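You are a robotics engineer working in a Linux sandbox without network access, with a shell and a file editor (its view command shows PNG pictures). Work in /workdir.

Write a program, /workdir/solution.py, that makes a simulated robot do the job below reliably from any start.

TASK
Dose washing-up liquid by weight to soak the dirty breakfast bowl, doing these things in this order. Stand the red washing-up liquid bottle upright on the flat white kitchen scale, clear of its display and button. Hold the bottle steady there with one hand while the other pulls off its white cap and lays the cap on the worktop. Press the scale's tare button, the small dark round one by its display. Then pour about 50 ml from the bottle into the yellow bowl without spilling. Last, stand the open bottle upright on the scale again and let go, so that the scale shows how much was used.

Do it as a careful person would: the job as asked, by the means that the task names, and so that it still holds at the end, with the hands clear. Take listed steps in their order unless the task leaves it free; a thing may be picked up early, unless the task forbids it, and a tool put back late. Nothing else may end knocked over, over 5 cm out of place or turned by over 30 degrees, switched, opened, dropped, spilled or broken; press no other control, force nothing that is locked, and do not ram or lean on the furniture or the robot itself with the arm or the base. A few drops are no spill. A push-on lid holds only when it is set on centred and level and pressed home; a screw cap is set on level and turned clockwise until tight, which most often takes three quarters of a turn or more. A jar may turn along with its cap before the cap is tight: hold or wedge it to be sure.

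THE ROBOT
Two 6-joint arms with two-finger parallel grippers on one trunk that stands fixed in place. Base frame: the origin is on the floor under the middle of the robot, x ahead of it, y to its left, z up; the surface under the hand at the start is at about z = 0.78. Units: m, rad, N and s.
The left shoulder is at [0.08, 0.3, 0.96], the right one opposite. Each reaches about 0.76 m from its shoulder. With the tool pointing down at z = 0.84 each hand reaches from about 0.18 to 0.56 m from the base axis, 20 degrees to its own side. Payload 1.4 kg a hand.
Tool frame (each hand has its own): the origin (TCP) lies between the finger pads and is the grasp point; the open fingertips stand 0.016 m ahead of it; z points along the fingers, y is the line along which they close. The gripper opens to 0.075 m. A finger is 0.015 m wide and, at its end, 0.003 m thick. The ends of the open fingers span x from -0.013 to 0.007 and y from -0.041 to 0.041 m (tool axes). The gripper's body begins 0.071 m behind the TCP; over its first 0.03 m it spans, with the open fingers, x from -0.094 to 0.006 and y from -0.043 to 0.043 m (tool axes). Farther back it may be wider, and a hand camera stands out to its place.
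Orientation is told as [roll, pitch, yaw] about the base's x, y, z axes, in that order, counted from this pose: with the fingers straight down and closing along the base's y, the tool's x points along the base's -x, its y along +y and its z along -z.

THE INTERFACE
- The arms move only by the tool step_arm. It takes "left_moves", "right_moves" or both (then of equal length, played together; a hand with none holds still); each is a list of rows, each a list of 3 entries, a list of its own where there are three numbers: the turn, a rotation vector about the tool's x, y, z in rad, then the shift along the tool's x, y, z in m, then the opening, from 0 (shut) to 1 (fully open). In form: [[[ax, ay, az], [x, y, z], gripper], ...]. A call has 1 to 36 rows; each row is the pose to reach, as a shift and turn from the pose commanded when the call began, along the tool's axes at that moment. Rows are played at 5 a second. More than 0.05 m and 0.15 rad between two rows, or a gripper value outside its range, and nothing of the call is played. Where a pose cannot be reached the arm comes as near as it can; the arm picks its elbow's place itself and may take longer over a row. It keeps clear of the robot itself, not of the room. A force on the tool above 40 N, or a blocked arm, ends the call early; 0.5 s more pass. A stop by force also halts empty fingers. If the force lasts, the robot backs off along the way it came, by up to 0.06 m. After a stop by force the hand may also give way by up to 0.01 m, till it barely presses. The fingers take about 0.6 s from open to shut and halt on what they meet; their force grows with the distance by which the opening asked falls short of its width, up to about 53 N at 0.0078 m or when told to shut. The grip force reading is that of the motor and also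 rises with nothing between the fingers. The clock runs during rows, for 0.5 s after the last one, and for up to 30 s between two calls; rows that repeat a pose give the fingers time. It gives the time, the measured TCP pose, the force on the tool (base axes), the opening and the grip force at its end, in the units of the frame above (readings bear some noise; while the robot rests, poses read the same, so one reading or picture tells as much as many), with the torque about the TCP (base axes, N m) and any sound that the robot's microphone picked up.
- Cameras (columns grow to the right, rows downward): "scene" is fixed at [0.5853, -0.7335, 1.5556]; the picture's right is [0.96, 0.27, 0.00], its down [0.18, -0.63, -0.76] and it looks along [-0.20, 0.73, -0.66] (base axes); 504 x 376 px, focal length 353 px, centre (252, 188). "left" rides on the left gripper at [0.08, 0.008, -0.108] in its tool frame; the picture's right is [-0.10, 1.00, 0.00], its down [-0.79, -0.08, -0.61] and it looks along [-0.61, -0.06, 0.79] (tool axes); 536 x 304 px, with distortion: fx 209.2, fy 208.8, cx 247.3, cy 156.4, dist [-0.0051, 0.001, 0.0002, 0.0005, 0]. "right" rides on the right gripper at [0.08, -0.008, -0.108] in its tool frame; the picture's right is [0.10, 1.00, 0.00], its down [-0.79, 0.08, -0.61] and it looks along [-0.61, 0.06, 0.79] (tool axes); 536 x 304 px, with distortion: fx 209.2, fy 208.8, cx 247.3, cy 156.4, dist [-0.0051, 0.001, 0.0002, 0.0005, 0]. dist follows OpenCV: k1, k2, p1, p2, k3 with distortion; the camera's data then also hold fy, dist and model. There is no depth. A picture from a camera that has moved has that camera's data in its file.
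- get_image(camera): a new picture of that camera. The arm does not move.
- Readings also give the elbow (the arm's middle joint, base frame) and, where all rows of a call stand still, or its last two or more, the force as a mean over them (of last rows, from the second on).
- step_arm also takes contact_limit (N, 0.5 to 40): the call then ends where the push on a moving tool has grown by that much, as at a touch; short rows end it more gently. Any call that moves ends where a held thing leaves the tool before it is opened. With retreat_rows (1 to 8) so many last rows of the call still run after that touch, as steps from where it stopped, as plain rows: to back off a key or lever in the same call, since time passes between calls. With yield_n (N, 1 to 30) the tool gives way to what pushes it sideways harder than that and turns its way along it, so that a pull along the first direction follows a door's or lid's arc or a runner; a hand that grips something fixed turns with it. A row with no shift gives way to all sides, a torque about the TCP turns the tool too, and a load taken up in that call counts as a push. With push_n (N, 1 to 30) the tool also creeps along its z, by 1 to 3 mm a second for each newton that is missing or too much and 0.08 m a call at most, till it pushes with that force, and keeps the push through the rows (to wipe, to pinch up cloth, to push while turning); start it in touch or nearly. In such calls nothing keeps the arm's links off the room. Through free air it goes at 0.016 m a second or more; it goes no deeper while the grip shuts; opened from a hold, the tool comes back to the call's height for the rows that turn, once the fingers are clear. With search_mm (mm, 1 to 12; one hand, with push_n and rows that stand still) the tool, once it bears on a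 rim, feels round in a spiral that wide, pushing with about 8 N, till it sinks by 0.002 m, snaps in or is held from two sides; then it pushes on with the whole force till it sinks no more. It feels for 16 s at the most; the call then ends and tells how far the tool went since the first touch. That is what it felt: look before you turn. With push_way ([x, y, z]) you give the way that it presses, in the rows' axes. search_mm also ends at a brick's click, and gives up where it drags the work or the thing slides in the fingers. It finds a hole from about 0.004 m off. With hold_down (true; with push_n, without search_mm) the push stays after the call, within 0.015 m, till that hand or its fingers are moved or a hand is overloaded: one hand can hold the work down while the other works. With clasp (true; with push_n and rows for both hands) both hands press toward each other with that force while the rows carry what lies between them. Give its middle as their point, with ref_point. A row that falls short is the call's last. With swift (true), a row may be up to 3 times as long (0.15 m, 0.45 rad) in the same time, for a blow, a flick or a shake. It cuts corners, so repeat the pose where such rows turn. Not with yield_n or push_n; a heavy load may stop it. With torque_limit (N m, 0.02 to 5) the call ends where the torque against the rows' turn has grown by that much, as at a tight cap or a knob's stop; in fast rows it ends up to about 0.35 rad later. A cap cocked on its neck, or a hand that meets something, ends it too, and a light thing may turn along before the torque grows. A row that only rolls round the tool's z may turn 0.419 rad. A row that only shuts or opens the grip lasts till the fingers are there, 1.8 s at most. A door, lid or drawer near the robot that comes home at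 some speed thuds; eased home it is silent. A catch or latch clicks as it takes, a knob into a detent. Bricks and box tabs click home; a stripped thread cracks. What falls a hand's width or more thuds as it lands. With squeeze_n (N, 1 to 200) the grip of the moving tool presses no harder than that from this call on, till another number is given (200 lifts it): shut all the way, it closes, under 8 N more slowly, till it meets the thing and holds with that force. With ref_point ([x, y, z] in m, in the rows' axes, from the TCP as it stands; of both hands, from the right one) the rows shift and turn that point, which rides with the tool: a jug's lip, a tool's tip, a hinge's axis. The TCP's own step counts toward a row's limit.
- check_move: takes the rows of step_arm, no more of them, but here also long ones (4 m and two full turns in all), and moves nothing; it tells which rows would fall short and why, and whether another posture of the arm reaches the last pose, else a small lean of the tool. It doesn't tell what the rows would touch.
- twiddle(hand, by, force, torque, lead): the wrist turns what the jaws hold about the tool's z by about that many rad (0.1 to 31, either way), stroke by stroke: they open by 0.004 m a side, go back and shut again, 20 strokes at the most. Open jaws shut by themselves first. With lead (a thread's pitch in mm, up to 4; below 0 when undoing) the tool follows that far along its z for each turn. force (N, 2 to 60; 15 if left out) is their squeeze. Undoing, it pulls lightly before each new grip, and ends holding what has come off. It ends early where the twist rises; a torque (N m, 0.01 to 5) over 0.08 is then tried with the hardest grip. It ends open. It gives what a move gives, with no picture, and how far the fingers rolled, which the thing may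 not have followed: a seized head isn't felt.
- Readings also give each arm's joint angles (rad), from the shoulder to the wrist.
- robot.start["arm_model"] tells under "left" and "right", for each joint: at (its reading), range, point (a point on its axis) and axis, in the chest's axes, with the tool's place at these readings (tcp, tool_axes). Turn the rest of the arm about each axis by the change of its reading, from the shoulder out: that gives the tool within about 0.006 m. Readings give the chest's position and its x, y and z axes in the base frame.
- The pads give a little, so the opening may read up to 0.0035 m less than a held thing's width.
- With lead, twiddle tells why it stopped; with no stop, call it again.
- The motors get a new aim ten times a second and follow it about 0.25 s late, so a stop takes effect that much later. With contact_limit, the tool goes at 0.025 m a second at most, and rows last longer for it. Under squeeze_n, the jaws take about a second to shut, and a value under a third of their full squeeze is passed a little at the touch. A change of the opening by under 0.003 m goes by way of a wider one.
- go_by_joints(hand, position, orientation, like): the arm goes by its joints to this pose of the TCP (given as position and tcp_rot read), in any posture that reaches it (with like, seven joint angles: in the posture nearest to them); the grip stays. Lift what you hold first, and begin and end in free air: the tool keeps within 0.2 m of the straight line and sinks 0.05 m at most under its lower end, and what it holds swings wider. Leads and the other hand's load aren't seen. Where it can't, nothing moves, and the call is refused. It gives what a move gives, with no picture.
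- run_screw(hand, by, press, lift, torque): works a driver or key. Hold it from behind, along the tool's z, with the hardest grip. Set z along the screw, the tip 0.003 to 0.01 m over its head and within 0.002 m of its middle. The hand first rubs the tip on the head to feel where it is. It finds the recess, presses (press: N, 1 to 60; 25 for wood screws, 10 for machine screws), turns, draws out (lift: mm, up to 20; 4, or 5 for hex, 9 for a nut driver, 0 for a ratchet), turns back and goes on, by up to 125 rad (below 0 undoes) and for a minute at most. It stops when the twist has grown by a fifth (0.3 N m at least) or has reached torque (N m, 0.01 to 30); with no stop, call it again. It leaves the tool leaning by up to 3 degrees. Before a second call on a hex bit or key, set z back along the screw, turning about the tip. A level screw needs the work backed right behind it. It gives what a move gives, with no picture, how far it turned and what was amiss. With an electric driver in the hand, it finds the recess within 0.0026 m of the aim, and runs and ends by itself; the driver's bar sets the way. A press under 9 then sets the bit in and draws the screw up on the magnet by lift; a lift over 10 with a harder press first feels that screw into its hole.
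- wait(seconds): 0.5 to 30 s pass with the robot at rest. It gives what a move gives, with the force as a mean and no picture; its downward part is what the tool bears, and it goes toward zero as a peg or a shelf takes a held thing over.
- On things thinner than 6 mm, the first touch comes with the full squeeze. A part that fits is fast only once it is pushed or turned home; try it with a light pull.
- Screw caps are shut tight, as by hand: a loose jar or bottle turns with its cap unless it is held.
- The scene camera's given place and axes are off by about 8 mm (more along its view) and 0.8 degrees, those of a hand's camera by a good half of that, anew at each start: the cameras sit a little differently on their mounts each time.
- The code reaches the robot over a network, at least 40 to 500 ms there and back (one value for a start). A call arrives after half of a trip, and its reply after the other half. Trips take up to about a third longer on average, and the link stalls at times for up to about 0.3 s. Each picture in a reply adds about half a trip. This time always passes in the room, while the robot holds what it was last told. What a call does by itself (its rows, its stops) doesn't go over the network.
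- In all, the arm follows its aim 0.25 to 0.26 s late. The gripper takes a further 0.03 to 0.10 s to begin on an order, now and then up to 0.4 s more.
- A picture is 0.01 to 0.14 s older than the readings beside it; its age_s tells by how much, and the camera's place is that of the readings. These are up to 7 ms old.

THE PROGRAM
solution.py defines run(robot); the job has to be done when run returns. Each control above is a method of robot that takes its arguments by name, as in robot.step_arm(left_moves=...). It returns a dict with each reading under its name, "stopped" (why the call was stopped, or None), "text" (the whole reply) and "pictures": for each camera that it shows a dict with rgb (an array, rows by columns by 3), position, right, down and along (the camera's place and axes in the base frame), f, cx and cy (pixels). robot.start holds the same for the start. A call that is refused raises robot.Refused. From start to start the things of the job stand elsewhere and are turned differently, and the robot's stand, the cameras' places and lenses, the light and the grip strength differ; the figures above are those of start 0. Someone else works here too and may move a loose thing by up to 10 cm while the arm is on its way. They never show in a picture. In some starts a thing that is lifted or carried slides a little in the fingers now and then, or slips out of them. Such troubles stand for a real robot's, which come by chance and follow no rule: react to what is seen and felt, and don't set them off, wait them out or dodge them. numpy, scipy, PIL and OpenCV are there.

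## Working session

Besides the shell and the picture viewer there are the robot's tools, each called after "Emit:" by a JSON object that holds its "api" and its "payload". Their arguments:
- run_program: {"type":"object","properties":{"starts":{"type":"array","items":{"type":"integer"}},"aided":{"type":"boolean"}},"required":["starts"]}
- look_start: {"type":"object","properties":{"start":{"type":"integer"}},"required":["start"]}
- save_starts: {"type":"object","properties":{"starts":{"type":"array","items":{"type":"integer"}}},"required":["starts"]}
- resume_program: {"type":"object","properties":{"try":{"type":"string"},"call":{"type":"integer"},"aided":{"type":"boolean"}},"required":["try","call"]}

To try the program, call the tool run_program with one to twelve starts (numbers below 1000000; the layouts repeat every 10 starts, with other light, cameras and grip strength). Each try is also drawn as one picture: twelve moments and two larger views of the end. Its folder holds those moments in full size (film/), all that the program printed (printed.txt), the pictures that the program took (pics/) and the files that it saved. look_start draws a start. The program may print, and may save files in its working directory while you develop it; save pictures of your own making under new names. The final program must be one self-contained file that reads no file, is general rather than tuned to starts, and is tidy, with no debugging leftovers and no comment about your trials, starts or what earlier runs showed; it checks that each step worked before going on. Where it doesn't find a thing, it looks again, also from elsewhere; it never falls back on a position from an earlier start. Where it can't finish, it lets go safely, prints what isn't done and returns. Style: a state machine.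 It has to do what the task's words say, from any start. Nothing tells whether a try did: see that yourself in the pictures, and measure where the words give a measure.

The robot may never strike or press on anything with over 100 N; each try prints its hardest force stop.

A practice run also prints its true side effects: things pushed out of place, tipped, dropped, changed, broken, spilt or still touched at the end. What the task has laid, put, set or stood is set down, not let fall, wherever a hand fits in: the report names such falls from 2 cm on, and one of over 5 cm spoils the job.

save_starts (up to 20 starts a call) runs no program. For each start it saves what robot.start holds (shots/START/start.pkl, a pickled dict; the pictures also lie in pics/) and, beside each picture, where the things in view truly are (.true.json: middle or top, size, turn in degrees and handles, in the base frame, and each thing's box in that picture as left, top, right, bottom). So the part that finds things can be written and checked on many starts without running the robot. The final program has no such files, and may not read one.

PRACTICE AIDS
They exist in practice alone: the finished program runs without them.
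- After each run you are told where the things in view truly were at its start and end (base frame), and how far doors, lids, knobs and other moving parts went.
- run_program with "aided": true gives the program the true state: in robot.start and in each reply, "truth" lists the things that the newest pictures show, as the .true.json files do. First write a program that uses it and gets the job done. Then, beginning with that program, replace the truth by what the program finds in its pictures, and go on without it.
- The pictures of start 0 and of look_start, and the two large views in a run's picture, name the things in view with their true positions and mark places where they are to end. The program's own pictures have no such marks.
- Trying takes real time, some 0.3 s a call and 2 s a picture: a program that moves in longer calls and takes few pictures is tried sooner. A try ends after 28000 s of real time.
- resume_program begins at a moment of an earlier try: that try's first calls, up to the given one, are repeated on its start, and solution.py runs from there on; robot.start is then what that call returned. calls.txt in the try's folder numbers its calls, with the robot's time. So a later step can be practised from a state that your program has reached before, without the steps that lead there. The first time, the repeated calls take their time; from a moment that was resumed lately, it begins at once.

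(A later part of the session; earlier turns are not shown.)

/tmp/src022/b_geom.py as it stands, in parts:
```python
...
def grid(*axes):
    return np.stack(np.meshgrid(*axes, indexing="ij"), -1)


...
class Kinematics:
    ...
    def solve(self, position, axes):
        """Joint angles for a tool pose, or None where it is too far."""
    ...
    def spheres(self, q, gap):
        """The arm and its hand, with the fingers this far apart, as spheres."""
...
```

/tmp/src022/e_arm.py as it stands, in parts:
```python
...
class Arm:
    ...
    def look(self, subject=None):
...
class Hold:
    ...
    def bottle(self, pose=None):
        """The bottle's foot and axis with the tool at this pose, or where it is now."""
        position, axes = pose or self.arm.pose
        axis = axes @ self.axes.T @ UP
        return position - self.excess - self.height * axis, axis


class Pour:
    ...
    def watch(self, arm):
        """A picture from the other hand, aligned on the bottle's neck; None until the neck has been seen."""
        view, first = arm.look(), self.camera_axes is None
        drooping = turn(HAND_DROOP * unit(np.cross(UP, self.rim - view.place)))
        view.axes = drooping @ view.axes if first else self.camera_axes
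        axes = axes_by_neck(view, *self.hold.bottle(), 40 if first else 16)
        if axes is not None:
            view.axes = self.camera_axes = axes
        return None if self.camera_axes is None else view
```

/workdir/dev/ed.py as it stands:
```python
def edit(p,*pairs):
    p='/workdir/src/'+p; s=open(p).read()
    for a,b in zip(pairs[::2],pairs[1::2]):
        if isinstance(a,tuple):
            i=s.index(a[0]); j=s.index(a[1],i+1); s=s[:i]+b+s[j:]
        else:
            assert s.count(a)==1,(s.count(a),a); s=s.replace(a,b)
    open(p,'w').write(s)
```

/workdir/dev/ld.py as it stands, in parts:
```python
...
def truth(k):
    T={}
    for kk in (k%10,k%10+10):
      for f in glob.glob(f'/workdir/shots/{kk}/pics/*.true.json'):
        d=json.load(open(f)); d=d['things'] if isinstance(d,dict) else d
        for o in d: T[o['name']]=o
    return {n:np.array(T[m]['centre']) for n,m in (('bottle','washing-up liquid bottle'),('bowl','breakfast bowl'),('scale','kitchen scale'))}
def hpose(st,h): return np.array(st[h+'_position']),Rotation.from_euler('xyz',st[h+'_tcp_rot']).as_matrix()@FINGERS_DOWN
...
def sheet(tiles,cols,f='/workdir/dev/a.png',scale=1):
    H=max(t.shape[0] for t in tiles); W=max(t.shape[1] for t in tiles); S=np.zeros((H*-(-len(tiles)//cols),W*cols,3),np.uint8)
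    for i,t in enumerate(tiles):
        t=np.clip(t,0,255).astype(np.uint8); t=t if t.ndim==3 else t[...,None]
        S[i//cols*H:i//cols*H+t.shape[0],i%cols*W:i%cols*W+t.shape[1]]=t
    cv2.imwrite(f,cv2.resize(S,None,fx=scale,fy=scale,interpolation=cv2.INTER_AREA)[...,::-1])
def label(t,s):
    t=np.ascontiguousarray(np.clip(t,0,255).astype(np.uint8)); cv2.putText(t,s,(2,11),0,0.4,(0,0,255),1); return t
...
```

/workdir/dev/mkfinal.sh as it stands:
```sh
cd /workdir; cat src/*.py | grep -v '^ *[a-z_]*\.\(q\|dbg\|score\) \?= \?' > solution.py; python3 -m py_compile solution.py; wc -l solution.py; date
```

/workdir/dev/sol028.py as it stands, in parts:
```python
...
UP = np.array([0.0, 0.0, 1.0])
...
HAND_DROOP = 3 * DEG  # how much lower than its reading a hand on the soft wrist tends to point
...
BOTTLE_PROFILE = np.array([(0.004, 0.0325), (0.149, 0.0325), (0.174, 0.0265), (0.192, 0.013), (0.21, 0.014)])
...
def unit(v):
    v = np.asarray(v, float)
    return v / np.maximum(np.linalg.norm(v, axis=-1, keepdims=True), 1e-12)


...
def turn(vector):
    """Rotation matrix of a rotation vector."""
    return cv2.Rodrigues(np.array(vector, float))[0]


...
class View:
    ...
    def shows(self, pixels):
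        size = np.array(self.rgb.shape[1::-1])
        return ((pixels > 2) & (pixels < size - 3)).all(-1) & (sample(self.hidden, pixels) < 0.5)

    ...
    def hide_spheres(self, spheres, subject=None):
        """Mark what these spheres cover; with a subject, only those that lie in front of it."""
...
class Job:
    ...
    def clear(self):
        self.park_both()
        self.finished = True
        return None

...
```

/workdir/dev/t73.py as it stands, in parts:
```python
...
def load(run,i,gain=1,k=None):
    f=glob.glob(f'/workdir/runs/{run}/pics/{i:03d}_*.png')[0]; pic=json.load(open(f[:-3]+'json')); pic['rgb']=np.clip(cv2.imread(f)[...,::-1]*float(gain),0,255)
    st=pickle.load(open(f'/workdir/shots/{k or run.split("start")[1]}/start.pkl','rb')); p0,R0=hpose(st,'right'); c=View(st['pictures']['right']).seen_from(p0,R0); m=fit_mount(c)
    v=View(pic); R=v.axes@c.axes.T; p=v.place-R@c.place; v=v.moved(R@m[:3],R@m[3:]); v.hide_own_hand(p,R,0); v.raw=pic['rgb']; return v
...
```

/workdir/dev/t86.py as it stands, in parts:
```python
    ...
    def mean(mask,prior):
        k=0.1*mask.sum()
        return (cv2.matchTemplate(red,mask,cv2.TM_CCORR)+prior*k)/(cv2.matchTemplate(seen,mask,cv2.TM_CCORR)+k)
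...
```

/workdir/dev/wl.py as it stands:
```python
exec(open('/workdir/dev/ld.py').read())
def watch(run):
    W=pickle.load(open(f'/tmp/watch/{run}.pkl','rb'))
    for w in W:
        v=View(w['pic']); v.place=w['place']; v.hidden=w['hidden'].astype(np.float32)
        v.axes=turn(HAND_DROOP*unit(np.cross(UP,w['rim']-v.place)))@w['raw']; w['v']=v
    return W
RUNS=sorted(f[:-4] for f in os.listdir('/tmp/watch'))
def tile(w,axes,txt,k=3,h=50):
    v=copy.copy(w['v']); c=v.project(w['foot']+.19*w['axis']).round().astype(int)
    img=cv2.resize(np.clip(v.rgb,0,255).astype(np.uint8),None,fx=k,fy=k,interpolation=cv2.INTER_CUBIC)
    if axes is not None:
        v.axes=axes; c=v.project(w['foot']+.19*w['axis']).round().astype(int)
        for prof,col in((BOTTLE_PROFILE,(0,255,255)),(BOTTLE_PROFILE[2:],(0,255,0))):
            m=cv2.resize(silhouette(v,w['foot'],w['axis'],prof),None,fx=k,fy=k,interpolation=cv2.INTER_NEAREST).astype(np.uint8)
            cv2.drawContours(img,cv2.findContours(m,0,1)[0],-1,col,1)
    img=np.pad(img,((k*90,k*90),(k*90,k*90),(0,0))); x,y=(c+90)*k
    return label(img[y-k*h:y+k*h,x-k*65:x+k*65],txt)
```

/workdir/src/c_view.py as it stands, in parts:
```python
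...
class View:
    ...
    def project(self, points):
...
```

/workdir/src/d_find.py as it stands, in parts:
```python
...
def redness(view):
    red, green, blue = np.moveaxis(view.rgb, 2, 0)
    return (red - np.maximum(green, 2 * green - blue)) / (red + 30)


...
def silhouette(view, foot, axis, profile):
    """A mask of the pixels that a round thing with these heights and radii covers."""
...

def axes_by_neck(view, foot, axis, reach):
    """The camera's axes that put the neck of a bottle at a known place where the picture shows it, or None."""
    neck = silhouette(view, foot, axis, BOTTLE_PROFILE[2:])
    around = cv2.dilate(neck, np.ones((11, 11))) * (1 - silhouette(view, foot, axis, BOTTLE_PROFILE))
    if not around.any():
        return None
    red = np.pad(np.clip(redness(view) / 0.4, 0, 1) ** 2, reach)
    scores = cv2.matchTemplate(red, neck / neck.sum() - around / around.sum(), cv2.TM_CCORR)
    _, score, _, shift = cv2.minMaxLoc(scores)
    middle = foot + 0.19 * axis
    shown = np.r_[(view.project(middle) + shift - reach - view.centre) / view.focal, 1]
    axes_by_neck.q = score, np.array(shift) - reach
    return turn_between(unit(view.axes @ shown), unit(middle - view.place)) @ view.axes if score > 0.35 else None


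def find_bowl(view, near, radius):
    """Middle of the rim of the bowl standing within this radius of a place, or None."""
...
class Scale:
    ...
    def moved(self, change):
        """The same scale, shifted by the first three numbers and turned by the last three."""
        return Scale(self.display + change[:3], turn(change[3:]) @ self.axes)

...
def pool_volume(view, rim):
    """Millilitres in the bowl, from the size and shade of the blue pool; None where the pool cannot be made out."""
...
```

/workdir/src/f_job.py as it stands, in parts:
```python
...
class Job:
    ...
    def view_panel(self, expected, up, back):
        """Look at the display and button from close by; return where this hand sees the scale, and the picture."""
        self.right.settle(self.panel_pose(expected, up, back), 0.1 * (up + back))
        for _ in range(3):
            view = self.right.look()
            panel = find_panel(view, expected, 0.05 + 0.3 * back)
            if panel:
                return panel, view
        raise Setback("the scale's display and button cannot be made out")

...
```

View /workdir/dev/a.png

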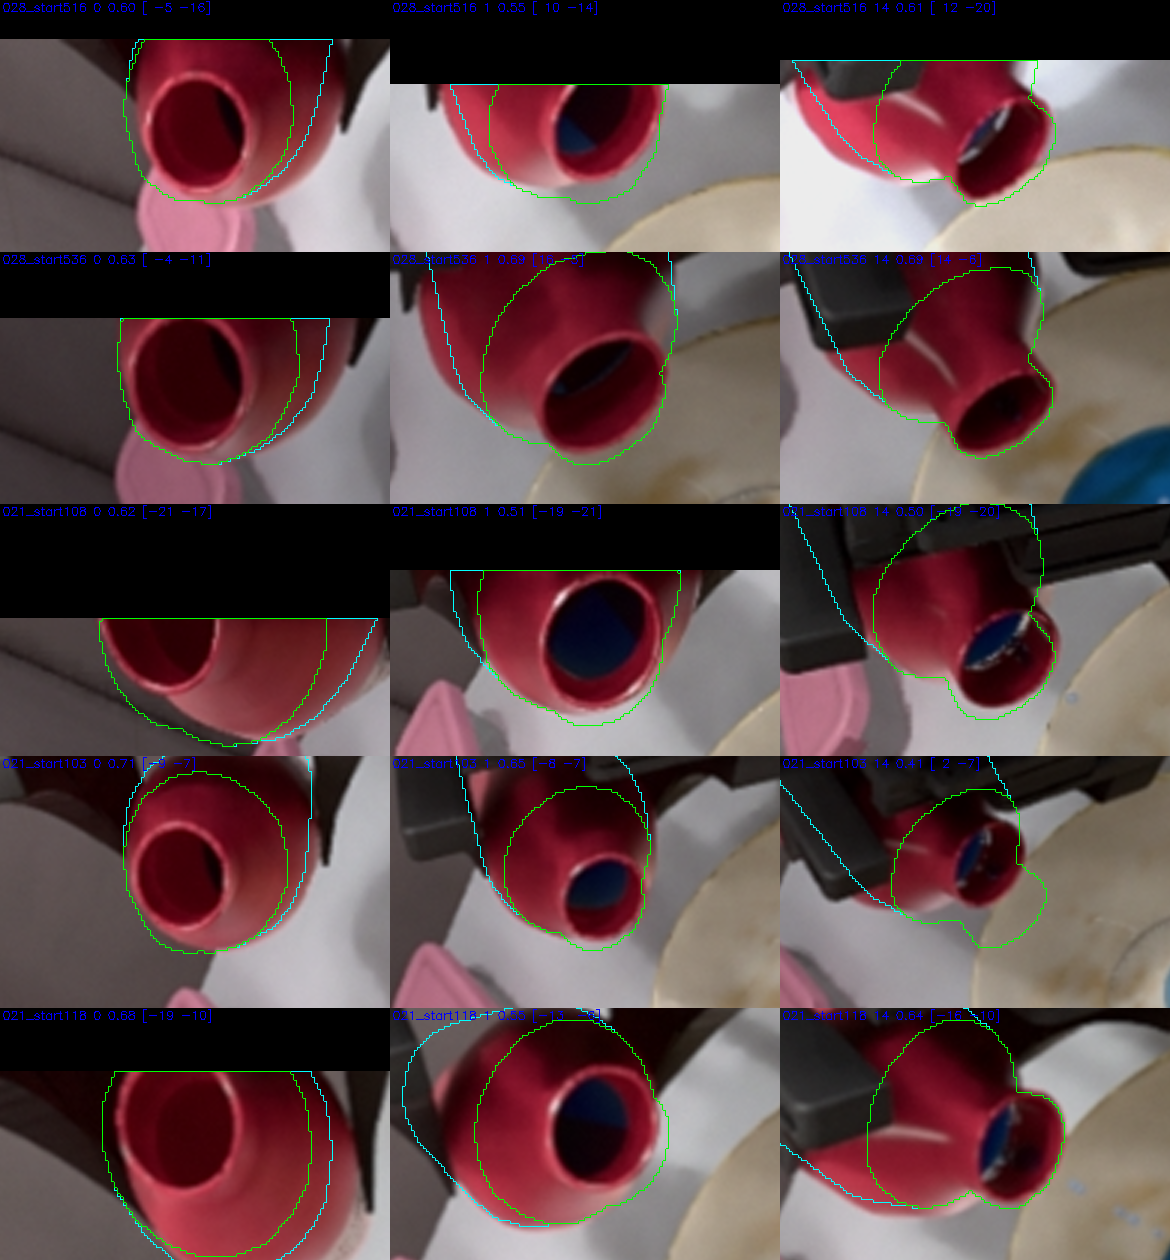

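```bash
cd /workdir && cp -r src /tmp/src028 && cat > /tmp/e.py <<'E'
exec(open('/workdir/dev/ed.py').read())
edit('d_find.py','''def axes_by_neck(view, foot, axis, reach):
    """The camera's axes that put the neck of a bottle at a known place where the picture shows it, or None."""
    neck = silhouette(view, foot, axis, BOTTLE_PROFILE[2:])
    around = cv2.dilate(neck, np.ones((11, 11))) * (1 - silhouette(view, foot, axis, BOTTLE_PROFILE))
    if not around.any():
        return None
    red = np.pad(np.clip(redness(view) / 0.4, 0, 1) ** 2, reach)
    scores = cv2.matchTemplate(red, neck / neck.sum() - around / around.sum(), cv2.TM_CCORR)
    _, score, _, shift = cv2.minMaxLoc(scores)
''','''def axes_by_neck(view, foot, axis, reach=50):
    """The camera's axes that put the neck of a bottle at a known place where the picture shows it, or None."""
    def mean_red(mask):
        total, seen = (cv2.matchTemplate(np.pad(image, 2 * reach), mask, cv2.TM_CCORR)
                       for image in (red, np.ones_like(red)))
        return total / (seen + 0.1 * mask.sum() + 1)

    red, wide = np.clip((redness(view) - 0.4) / 0.3, -0.5, 0.5), copy.copy(view)
    wide.centre, wide.hidden = view.centre + reach, np.pad(view.hidden, reach)
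    neck = silhouette(wide, foot, axis, BOTTLE_PROFILE[2:])
    around = cv2.dilate(neck, np.ones((11, 11))) * (1 - silhouette(wide, foot, axis, BOTTLE_PROFILE))
    _, score, _, shift = cv2.minMaxLoc(mean_red(neck) - mean_red(around))
''','if score > 0.35 else None','if score > 0.3 else None')
edit('e_arm.py','''        view, first = arm.look(), self.camera_axes is None
        drooping = turn(HAND_DROOP * unit(np.cross(UP, self.rim - view.place)))
        view.axes = drooping @ view.axes if first else self.camera_axes
        axes = axes_by_neck(view, *self.hold.bottle(), 40 if first else 16)
        if axes is not None:
            view.axes = self.camera_axes = axes
        return None if self.camera_axes is None else view
''','''        view = arm.look()
        drooping = view.moved(0, HAND_DROOP * unit(np.cross(UP, self.rim - view.place)))
        axes = axes_by_neck(drooping, *self.hold.bottle())
        view.axes = self.camera_axes = self.camera_axes if axes is None else axes
        return None if view.axes is None else view
''')
edit('f_job.py','''        for _ in range(3):
            view = self.pour.watch''','''        for _ in range(6):
            view = self.pour.watch''')
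E
python3 /tmp/e.py && cat > dev/t88.py <<'E'
exec(open('/workdir/dev/wl.py').read())
k=int(sys.argv[1])
for run in RUNS[k::2]:
    W=watch(run); R=[]; n=0; P=[]
    for w in W:
        v=w['v']; ax=axes_by_neck(v,w['foot'],w['axis'])
        if ax is None: print('  none',run,w['i']); continue
        v.axes=ax; r=find_bowl(v,w['rim'],0.13)
        if r is None: n+=1; continue
        R.append(r); P.append(pool_volume(v,r))
    R=np.array(R); t=truth(int(run[9:]))['bowl']; E=(R-t)[:,:2]*1e3
    print(run,'fails',n,'first',E[0].round(),'second',E[1].round(),'median',np.median(E,0).round(),'maxdev',np.linalg.norm(E-np.median(E,0),axis=1).max().round(),'plan',((W[0]['rim']-t)[:2]*1e3).round(),'pool',sum(p is None for p in P),round(P[-1],1))
E
export OMP_NUM_THREADS=1; (python3 dev/t88.py 0 & python3 dev/t88.py 1; wait) | sort
```

```text
020_start31 fails 0 first [5. 1.] second [5. 0.] median [ 5. -1.] maxdev 1.0 plan [ 6. 13.] pool 0 50.3
020_start48 fails 0 first [-3. 18.] second [-2. 19.] median [-1. 21.] maxdev 4.0 plan [-6. 14.] pool 0 48.2
020_start50 fails 0 first [ 3. 16.] second [ 4. 13.] median [ 2. 13.] maxdev 3.0 plan [-7.  6.] pool 0 49.6
020_start54 fails 0 first [11. -3.] second [ 8. -2.] median [ 7. -3.] maxdev 4.0 plan [0. 6.] pool 0 47.5
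020_start58 fails 0 first [ 1. 25.] second [ 2. 30.] median [ 3. 28.] maxdev 6.0 plan [-9. -2.] pool 0 49.0
020_start59 fails 0 first [8. 7.] second [4. 3.] median [5. 3.] maxdev 5.0 plan [-4.  6.] pool 0 47.3
020_start60 fails 0 first [ 3. 17.] second [ 2. 14.] median [-0. 13.] maxdev 5.0 plan [-10.   3.] pool 0 48.9
020_start61 fails 0 first [ 3. -1.] second [ 2. -5.] median [ 1. -4.] maxdev 3.0 plan [-0. -1.] pool 0 48.4
020_start62 fails 0 first [-4. 14.] second [-3.  9.] median [-4.  8.] maxdev 7.0 plan [-6. 10.] pool 0 49.8
020_start63 fails 0 first [-1. 12.] second [-0. 10.] median [-1.  9.] maxdev 4.0 plan [-9. -2.] pool 0 50.3
020_start65 fails 0 first [-9.  6.] second [-7.  3.] median [-6.  2.] maxdev 5.0 plan [8. 4.] pool 0 50.1
020_start69 fails 0 first [8. 7.] second [5. 4.] median [4. 5.] maxdev 5.0 plan [-3. -0.] pool 0 51.8
021_start100 fails 0 first [ 5. 16.] second [ 5. 14.] median [ 2. 14.] maxdev 3.0 plan [-0. -0.] pool 0 52.8
021_start101 fails 0 first [4. 3.] second [4. 4.] median [7. 5.] maxdev 3.0 plan [ 2. -3.] pool 0 50.7
021_start102 fails 0 first [-9.  9.] second [-9.  2.] median [-8.  1.] maxdev 8.0 plan [-11.  -5.] pool 0 49.0
021_start103 fails 0 first [ 1. 12.] second [ 2. 12.] median [7. 5.] maxdev 10.0 plan [1. 6.] pool 0 50.8
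021_start104 fails 0 first [15.  5.] second [13.  4.] median [14.  5.] maxdev 3.0 plan [6. 3.] pool 0 49.0
021_start105 fails 0 first [-2.  9.] second [-0.  8.] median [-1.  7.] maxdev 3.0 plan [9. 6.] pool 0 50.2
021_start106 fails 0 first [-9. 30.] second [ 1. 14.] median [ 1. 14.] maxdev 18.0 plan [ 3. 11.] pool 0 48.6
021_start107 fails 0 first [-8. -5.] second [-7. -4.] median [-6. -4.] maxdev 2.0 plan [  8. -10.] pool 0 50.9
021_start108 fails 0 first [-10.  27.] second [-5. 32.] median [-8. 31.] maxdev 4.0 plan [-7. 19.] pool 0 51.5
021_start109 fails 0 first [10.  6.] second [7. 3.] median [4. 3.] maxdev 6.0 plan [-0.  6.] pool 0 50.3
021_start110 fails 0 first [ 6. 15.] second [ 3. 14.] median [ 2. 14.] maxdev 4.0 plan [-6.  2.] pool 0 58.1
021_start118 fails 0 first [-1. 26.] second [-2. 22.] median [-0. 24.] maxdev 3.0 plan [-1. 14.] pool 0 51.0
028_start516 fails 0 first [-9. 30.] second [ 1. 20.] median [ 5. 23.] maxdev 16.0 plan [1. 8.] pool 0 53.0
028_start536 fails 0 first [-11.  24.] second [-1.  8.] median [-1. 10.] maxdev 17.0 plan [1. 2.] pool 0 51.0
028_start541 fails 0 first [ 3. -2.] second [ 1. -1.] median [ 1. -2.] maxdev 2.0 plan [-1. -1.] pool 0 52.0
028_start547 fails 0 first [-8. -5.] second [-7. -2.] median [-7. -3.] maxdev 2.0 plan [6. 0.] pool 0 52.5
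028_start548 fails 0 first [-4. 20.] second [-3. 23.] median [-2. 23.] maxdev 4.0 plan [-8.  2.] pool 0 49.0
028_start549 fails 0 first [10.  7.] second [7. 5.] median [4. 5.] maxdev 6.0 plan [-4. 10.] pool 0 49.2
028_start551 fails 0 first [ 1. -2.] second [ 1. -6.] median [ 1. -6.] maxdev 4.0 plan [ 4. -4.] pool 0 48.6
028_start558 fails 0 first [-13.  26.] second [-6. 27.] median [-7. 27.] maxdev 6.0 plan [-2. 19.] pool 0 47.9
028_start572 fails 6 first [-8. 11.] second [-7.  3.] median [-8.  2.] maxdev 9.0 plan [-0. -1.] pool 0 48.7
028_start586 fails 0 first [-13.  22.] second [-0.  9.] median [-2. 10.] maxdev 17.0 plan [6. 4.] pool 0 49.0
028_start591 fails 0 first [4. 2.] second [4. 1.] median [3. 1.] maxdev 1.0 plan [ 3. -4.] pool 0 49.9
028_start596 fails 0 first [-11.  24.] second [ 2. 11.] median [-0. 13.] maxdev 16.0 plan [10.  4.] pool 0 51.1
```

```bash
cd /workdir && sed -n 74,148p src/c_view.py; sed -n 1,20p src/d_find.py; cat > dev/t89.py <<'E'
exec(open('/workdir/dev/wl.py').read())
_fo=fit_outline; last=[]
def fit_outline(*a):
    r=_fo(*a); last.append((r,a[1])); return r
T=[]
for run in RUNS:
    W=watch(run); Q=[]
    for j,w in enumerate(W if run.endswith('572') else W[::7]):
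        v=w['v']; v.axes=axes_by_neck(v,w['foot'],w['axis']); last.clear(); r=find_bowl(v,w['rim'],0.13)
        best=max(last,key=lambda l:l[0][1].sum()) if last else None
        Q.append(f'{best[0][1].sum()}/{best[0][2].sum()}' if best else '-')
        if run.endswith('572') and (r is None or j in(0,3)) and len(T)<6:
            img=np.ascontiguousarray(w['pic']['rgb']).copy()
            if best:
                for p,m,s in zip(v.project(best[1](best[0][0])[0]),best[0][1],best[0][2]):
                    if s: cv2.circle(img,tuple(p.round().astype(int).tolist()),2,(0,200,0) if m else (255,0,0),-1)
            T.append(label(img,f'{j} {Q[-1]} {r is not None}'))
    print(run,*Q)
sheet(T,2)
E
python3 dev/t89.py
```

```text
def sample(image, pixels):
    """Bilinear values of an image at an array of pixel places."""
    flat = pixels.reshape(-1, 2)
    padded = np.zeros((-(-len(flat) // 1024) * 1024, 2), np.float32)
    padded[:len(flat)] = flat
    values = cv2.remap(image, padded.reshape(-1, 1024, 2), None, cv2.INTER_LINEAR, borderMode=cv2.BORDER_REPLICATE)
    return values.reshape((-1,) + image.shape[2:])[:len(flat)].reshape(pixels.shape[:-1] + image.shape[2:])


def find_edges(image, pixels, normals, reach, sign=0):
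    """The strongest edge along each normal (rising, falling or either), and its contrast."""
    offsets = np.arange(-reach - 1, reach + 1.01, 0.25)
    profile = sample(image, pixels[:, None] + offsets[None, :, None] * normals[:, None])
    step, offsets = profile[:, 8:] - profile[:, :-8], offsets[4:-4]
    if np.any(sign):
        step = np.reshape(sign, (-1, 1)) * step
    else:
        step = np.sqrt((step ** 2).reshape(step.shape[:2] + (-1,)).mean(2))
    best = (step * (1 - 0.3 * (offsets / reach) ** 2)).argmax(1)
    contrast = step[np.arange(len(step)), best] * ((best > 0) & (best < len(offsets) - 1))
    return pixels + offsets[best][:, None] * normals, contrast


def softened(misses):
    """Misses scaled so that stray large ones count little in a least-squares fit."""
    return np.sign(misses) * np.sqrt(np.log1p(misses ** 2))


def fit_outline(view, outline, spread, passes):
    """Fit a shape's parameters to the edges in a picture.

    outline(x) gives points of the shape's contour and their outward directions, and spread how far each
    parameter may stray from zero.  Each pass is a function that finds and weights edges near the contour.
    Blur may push all edges outward alike, which is fitted too.
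    Returns the parameters, which points lie on an edge, and which are in sight.
    """
    def misses(x):
        return ((view.project(outline(x[:-1])[0]) - edges) * normals).sum(1) + x[-1]

    x = np.zeros(len(spread) + 1)
    for number, search in enumerate(passes):
        points, outward = outline(x[:-1])
        pixels = view.project(points)
        normals, in_sight = unit(view.project(points + 1e-4 * outward) - pixels), view.shows(pixels)
        edges, weights = search(pixels, normals)
        weights = np.sqrt(weights * in_sight * view.shows(edges))
        noise, bleed = (0.4, 0.1) if number >= len(passes) - 2 else (1.5, 0.5)
        scales = np.r_[spread, bleed]
        x = least_squares(lambda x: np.r_[weights * softened(misses(x) / noise), x / scales], x,
                          x_scale=scales, ftol=1e-4).x
        fit_outline.dbg=(view.project(outline(x[:-1])[0]),edges,weights>0,x)
    return x[:-1], (weights > 0) & (np.abs(misses(x)) < 1.0), in_sight


def edge_search(image, reach, sign, least, weights=1.0):
    def search(pixels, normals):
        edges, contrast = find_edges(image, pixels, normals, reach, sign)
        return edges, (contrast > least) * weights
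    return search


def split_search(chosen, first, second):
    """The first search for the chosen points of a contour, the second for the others."""
    def search(pixels, normals):
        (edges, weights), (other_edges, other_weights) = first(pixels, normals), second(pixels, normals)
        return np.where(chosen[:, None], edges, other_edges), np.where(chosen, weights, other_weights)
    return search


def seen_mean(view, values, pixels):
    """Mean of the values whose pixels are in sight (over the last axis), and their share."""
    seen = view.shows(pixels)
    return (values * seen).sum(-1) / np.maximum(seen.sum(-1), 1), seen.mean(-1)



# ---------------------------------------------------------------- finding things

def places_near(view, point, radius, step=0.01):
    """Places to try around a point, also higher and lower by as much as the camera may err."""
    offsets = grid(*[np.arange(-radius, radius + step / 2, step)] * 2, [0]).reshape(-1, 3)
    level = point + offsets[np.linalg.norm(offsets, axis=1) <= radius]
    layers = round(view.slack * np.linalg.norm(point - view.place) / (1.5 * step))
    return np.vstack([level + 1.5 * step * layer * UP for layer in range(-layers, layers + 1)])


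def best_places(places, scores, least):
    """The few best-scoring places that lie apart."""
    best, scores = [], scores.copy()
    while len(best) < 4 and scores.max() > least:
        best.append(places[scores.argmax()])
        scores[np.linalg.norm(places - best[-1], axis=1) < 0.018] = 0
    return best


020_start31 72/72 66/72 66/72
020_start48 72/72 70/72 69/72 70/72
020_start50 72/72 64/67 64/67
020_start54 70/72 63/72 64/72
020_start58 72/72 61/72 61/72
020_start59 72/72 67/68 65/68 67/68
020_start60 72/72 61/66 64/66
020_start61 72/72 65/72 65/72
020_start62 72/72 62/72 62/72 64/72
020_start63 72/72 57/67 58/67
020_start65 68/72 59/67 57/68
020_start69 72/72 67/70 68/70 66/70
021_start100 72/72 61/66 62/67 62/66
021_start101 72/72 68/72 68/72 70/72
021_start102 69/72 48/67 48/67
021_start103 71/72 60/69 62/69 66/69 61/66
021_start104 69/72 66/72 66/72 68/72
021_start105 70/72 62/70 57/70 60/68
021_start106 68/72 53/63 52/63 53/63
021_start107 67/72 50/69 54/69
021_start108 71/72 65/72 64/72
021_start109 72/72 66/68 67/69 67/68
021_start110 72/72 62/67 62/67
021_start118 72/72 62/72 67/72 63/72
028_start516 69/72 67/72 55/72
028_start536 65/72 52/63 52/61
028_start541 71/72 64/72 66/72
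028_start547 69/72 62/72 57/70
028_start548 72/72 59/72 68/72 64/72
028_start549 72/72 66/68 65/68
028_start551 72/72 65/72 65/72
028_start558 72/72 64/72 66/72
028_start572 72/72 48/72 53/72 39/70 43/70 50/68 39/68 50/67 51/67 44/68 50/67 43/68 40/68 41/68 39/68 42/68 49/68 48/68 41/67 48/68 43/68 39/68 46/67 42/68 39/67 43/68 42/68
028_start586 66/72 57/66 54/65
028_start591 72/72 65/72 65/72
028_start596 64/72 56/68 55/66 54/66
```

View /workdir/dev/a.png

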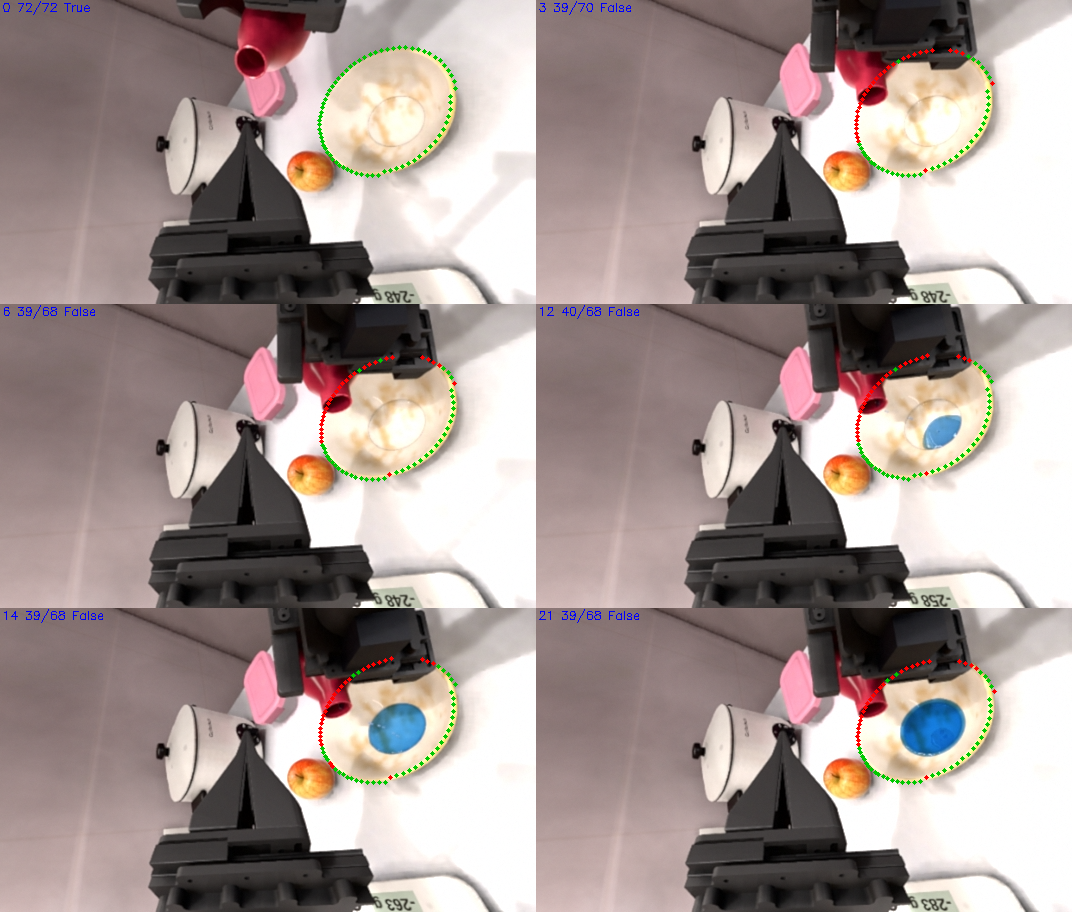

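```bash
cd /workdir && sed -n 54,66p src/b_geom.py; sed -n 121,133p src/b_geom.py; cat > dev/t90.py <<'E'
exec(open('/workdir/dev/wl.py').read())
_fo=fit_outline; last=[]
def fit_outline(*a):
    r=_fo(*a); last.append((r,a[1])); return r
T=[]
for run in RUNS:
    W=watch(run); Q=[]; L=pickle.load(open(f'/workdir/runs/{run}/log.pkl','rb')); cov=[]
    for j,w in enumerate(W if run.endswith('572') else W[::5]):
        v=w['v']; v.axes=axes_by_neck(v,w['foot'],w['axis']); last.clear(); st=L[w['i']]['state']
        v.hidden=np.maximum(v.hidden,silhouette(v,w['foot'],w['axis'],BOTTLE_PROFILE))
        v.hide_spheres(KIN['right'].spheres(KIN['right'].solve(*hpose(st,'right')),st['right_finger_gap']))
        r=find_bowl(v,w['rim'],0.13)
        best=max(last,key=lambda l:l[0][1].sum()) if last else None
        Q.append((f'{best[0][1].sum()}/{best[0][2].sum()}' if best else '-')+('!' if r is None else ''))
        if r is not None:
            pl=r-.052*UP+grid(*[np.arange(-.03,.03,.002)]*2,[0]).reshape(-1,3); pl=pl[np.linalg.norm(pl-r+.052*UP,axis=1)<.03]; cov.append(v.shows(v.project(pl)).mean())
    print(run,*Q,'floor',round(min(cov),2))
E
python3 dev/t90.py
```

```text
def bottle_spheres(foot, axis=UP):
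    sizes = ((0.034, 0.034), (0.07, 0.034), (0.11, 0.034), (0.148, 0.034), (0.2, 0.019))
    return np.array([np.r_[foot + height * axis, radius] for height, radius in sizes])


def bowl_spheres(rim):
    ring = rim - 0.02 * UP + (BOWL_RADIUS - 0.02) * heading(np.arange(0, 360, 30) * DEG)
    return np.c_[np.vstack([ring, rim - 0.02 * UP]), np.full(13, 0.028)]


FULL_GAP = 0.075
        return -1.0 if q is None else min((q - self.low).min(), (self.high - q).min())

    def spheres(self, q, gap):
        """The arm and its hand, with the fingers this far apart, as spheres."""
        joints, position, axes = self.chain(q)
        finger = FINGER_SPHERES + [0, gap / 2, 0, 0]
        hand = np.vstack([finger, finger * [1, -1, 1, 1], HAND_SPHERES])
        limbs = [a + (b - a) * t for a, b in (joints[:2], joints[1:3]) for t in (0.25, 0.5, 0.75, 1)]
        motor = joints[3] + 0.07 * np.cross(unit(joints[3] - joints[2]), heading(q[0] + np.pi / 2))
        return np.vstack([np.c_[position + hand[:, :3] @ axes.T, hand[:, 3]],
                          np.c_[limbs + [motor], np.full(9, 0.042)]])

    def preload(self, q, lift):
020_start31 72/72 65/66 65/65 66/66 floor 1.0
020_start48 72/72 68/72 68/71 69/72 71/72 floor 1.0
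020_start50 72/72 64/66 65/67 65/67 64/67 floor 1.0
020_start54 70/72 63/67 64/66 64/66 63/67 floor 1.0
020_start58 72/72 59/65 59/65 60/65 60/65 floor 1.0
020_start59 72/72 67/69 65/69 66/68 67/68 floor 1.0
020_start60 72/72 64/66 63/66 64/67 64/66 floor 1.0
020_start61 72/72 65/66 65/66 65/66 floor 1.0
020_start62 72/72 62/67 62/67 64/67 65/68 floor 1.0
020_start63 72/72 58/61 58/62 56/59 56/60 floor 1.0
020_start65 68/72 55/62 54/60 56/60 56/61 floor 1.0
020_start69 72/72 67/70 66/69 68/69 68/70 68/70 floor 1.0
021_start100 72/72 63/67 63/67 62/66 62/67 floor 1.0
021_start101 72/72 66/68 68/68 68/68 69/69 floor 1.0
021_start102 69/72 48/56 48/55 48/52 48/52 floor 1.0
021_start103 71/72 61/65 57/61 59/62 59/61 61/62 floor 1.0
021_start104 69/72 65/70 64/67 65/67 64/67 floor 1.0
021_start105 70/72 62/64 60/64 59/64 54/61 floor 1.0
021_start106 68/72 52/56 53/55 52/58 53/55 floor 1.0
021_start107 67/72 51/59 50/57 50/57 49/54 floor 1.0
021_start108 71/72 61/72 66/72 67/72 64/72 floor 1.0
021_start109 72/72 66/68 67/68 67/68 67/68 floor 1.0
021_start110 72/72 62/66 64/66 64/67 62/66 floor 1.0
021_start118 72/72 66/66 60/66 65/68 62/67 floor 1.0
028_start516 69/72 65/67 67/67 67/67 66/67 floor 1.0
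028_start536 65/72 50/54 51/52 49/54 52/54 floor 1.0
028_start541 71/72 65/65 64/65 65/65 66/66 floor 1.0
028_start547 69/72 62/62 59/62 56/62 58/62 floor 1.0
028_start548 72/72 59/67 62/67 61/66 62/67 floor 1.0
028_start549 72/72 65/69 65/67 65/67 66/68 floor 1.0
028_start551 72/72 65/66 66/66 65/66 65/66 floor 1.0
028_start558 72/72 63/72 63/72 64/72 floor 1.0
028_start572 72/72 49/61 53/59 38/55 42/56 49/57 39/56 52/55 48/55 41/56 51/56 42/56 38/56 40/56 39/56 42/56 49/56 48/56 40/56 48/56 41/56 37/56 46/57 40/54 37/52 43/55 42/57 floor 1.0
028_start586 66/72 58/60 55/57 54/59 52/56 floor 1.0
028_start591 72/72 66/66 66/66 65/66 64/66 floor 1.0
028_start596 64/72 55/59 56/59 55/60 55/61 floor 1.0
```

```bash
cd /workdir && cat > /tmp/e.py <<'E'
exec(open('/workdir/dev/ed.py').read())
edit('e_arm.py','''        view = arm.look()
        drooping = view.moved(0, HAND_DROOP * unit(np.cross(UP, self.rim - view.place)))
        axes = axes_by_neck(drooping, *self.hold.bottle())
        view.axes = self.camera_axes = self.camera_axes if axes is None else axes
        return None if view.axes is None else view
''','''        view, bottle = arm.look(), self.hold.bottle()
        axes = axes_by_neck(view.moved(0, HAND_DROOP * unit(np.cross(UP, self.rim - view.place))), *bottle)
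        view.axes = self.camera_axes = self.camera_axes if axes is None else axes
        if view.axes is None:
            return None
        view.hidden = np.maximum(view.hidden, silhouette(view, *bottle, BOTTLE_PROFILE))
        view.hide_spheres(arm.other.spheres)
        return view
''')
E
python3 /tmp/e.py; grep -n "axes_by_neck\|watch\|class View\|def look" dev/fake.py; export OMP_NUM_THREADS=1; (python3 dev/fake.py 0 1 2>&1 | tail -12 & python3 dev/fake.py 0 1 slip 2>&1 | grep -c Done; wait)
```

```text
55:read_display=lambda *a:-round(F.pool); axes_by_neck=lambda v,*a:v.axes; pool_volume=lambda *a:F.pool; fit_mount=lambda v:np.zeros(6)
-- 6 [0.471 0.287] [ 0.448 -0.214]
   l-27/14 l-75/14 r77/22 r47/14 Done: the scale shows that 49 g were used.
   260 128 62 4 margin=0.06@prepare arms=0.022@uncap bowl=0.025@tare apple=0.061@tare bottle=0.031@place bottle-bowl=0.027@dose lean=-8.881@place
-- 7 [0.403 0.222] [ 0.482 -0.293]
   l-48/14 l-73/14 r73/22 r43/14 Done: the scale shows that 49 g were used.
   262 127 62 4 margin=0.051@prepare arms=0.019@uncap bowl=0.036@dose apple=0.063@tare bottle=0.03@place bottle-bowl=0.028@dose lean=-9.016@place
-- 8 [0.444 0.301] [ 0.436 -0.174]
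   l-30/14 l-68/14 r72/19 r37/14 Done: the scale shows that 48 g were used.
   260 126 62 4 margin=0.055@prepare arms=0.017@uncap bowl=0.035@dose apple=0.059@tare bottle=0.03@place bottle-bowl=0.027@dose lean=-9.316@place
-- 9 [0.558 0.229] [ 0.488 -0.33 ]
   l-18/14 l-74/14 r63/22 r38/14 Done: the scale shows that 49 g were used.
   261 126 62 4 margin=0.051@prepare arms=0.015@uncap bowl=0.035@dose apple=0.067@tare bottle=0.025@place bottle-bowl=0.028@dose lean=-9.117@place
10
```

```bash
cd /workdir && sh dev/mkfinal.sh; cat src/*.py > /tmp/all.py; diff /tmp/all.py solution.py; awk 'length>120' solution.py | wc -l; wc -l solution.py; python3 -m pyflakes solution.py 2>&1 | head; cp solution.py dev/sol029.py; rm -rf /tmp/src029; cp -r src /tmp/src029
```

```text
1627 solution.py
312d311
<         fit_outline.dbg=(view.project(outline(x[:-1])[0]),edges,weights>0,x)
496d494
<     fit_bottle.q = outlined, filled
557d554
<     bottle_pivot.q = scores.max(), scores[np.abs(angles - angles[scores.argmax()]) > 4 * DEG].max()
575d571
<     axes_by_neck.q = score, np.array(shift) - reach
633d628
<     find_scale.score = max(match[0] for match in matches)
707d701
<     fit_panel.q = matched[on_button].sum(), matched[~on_button].sum()
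759d752
<     read_display.q = score, grams
781d773
<     pool_volume.q = radius, 0, 0
792d783
<     pool_volume.q = round(radius, 4), round(by_size, 1), round(by_shade, 1), core.round()
0
1627 solution.py
python3.13: No module named pyflakes
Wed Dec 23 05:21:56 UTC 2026
```

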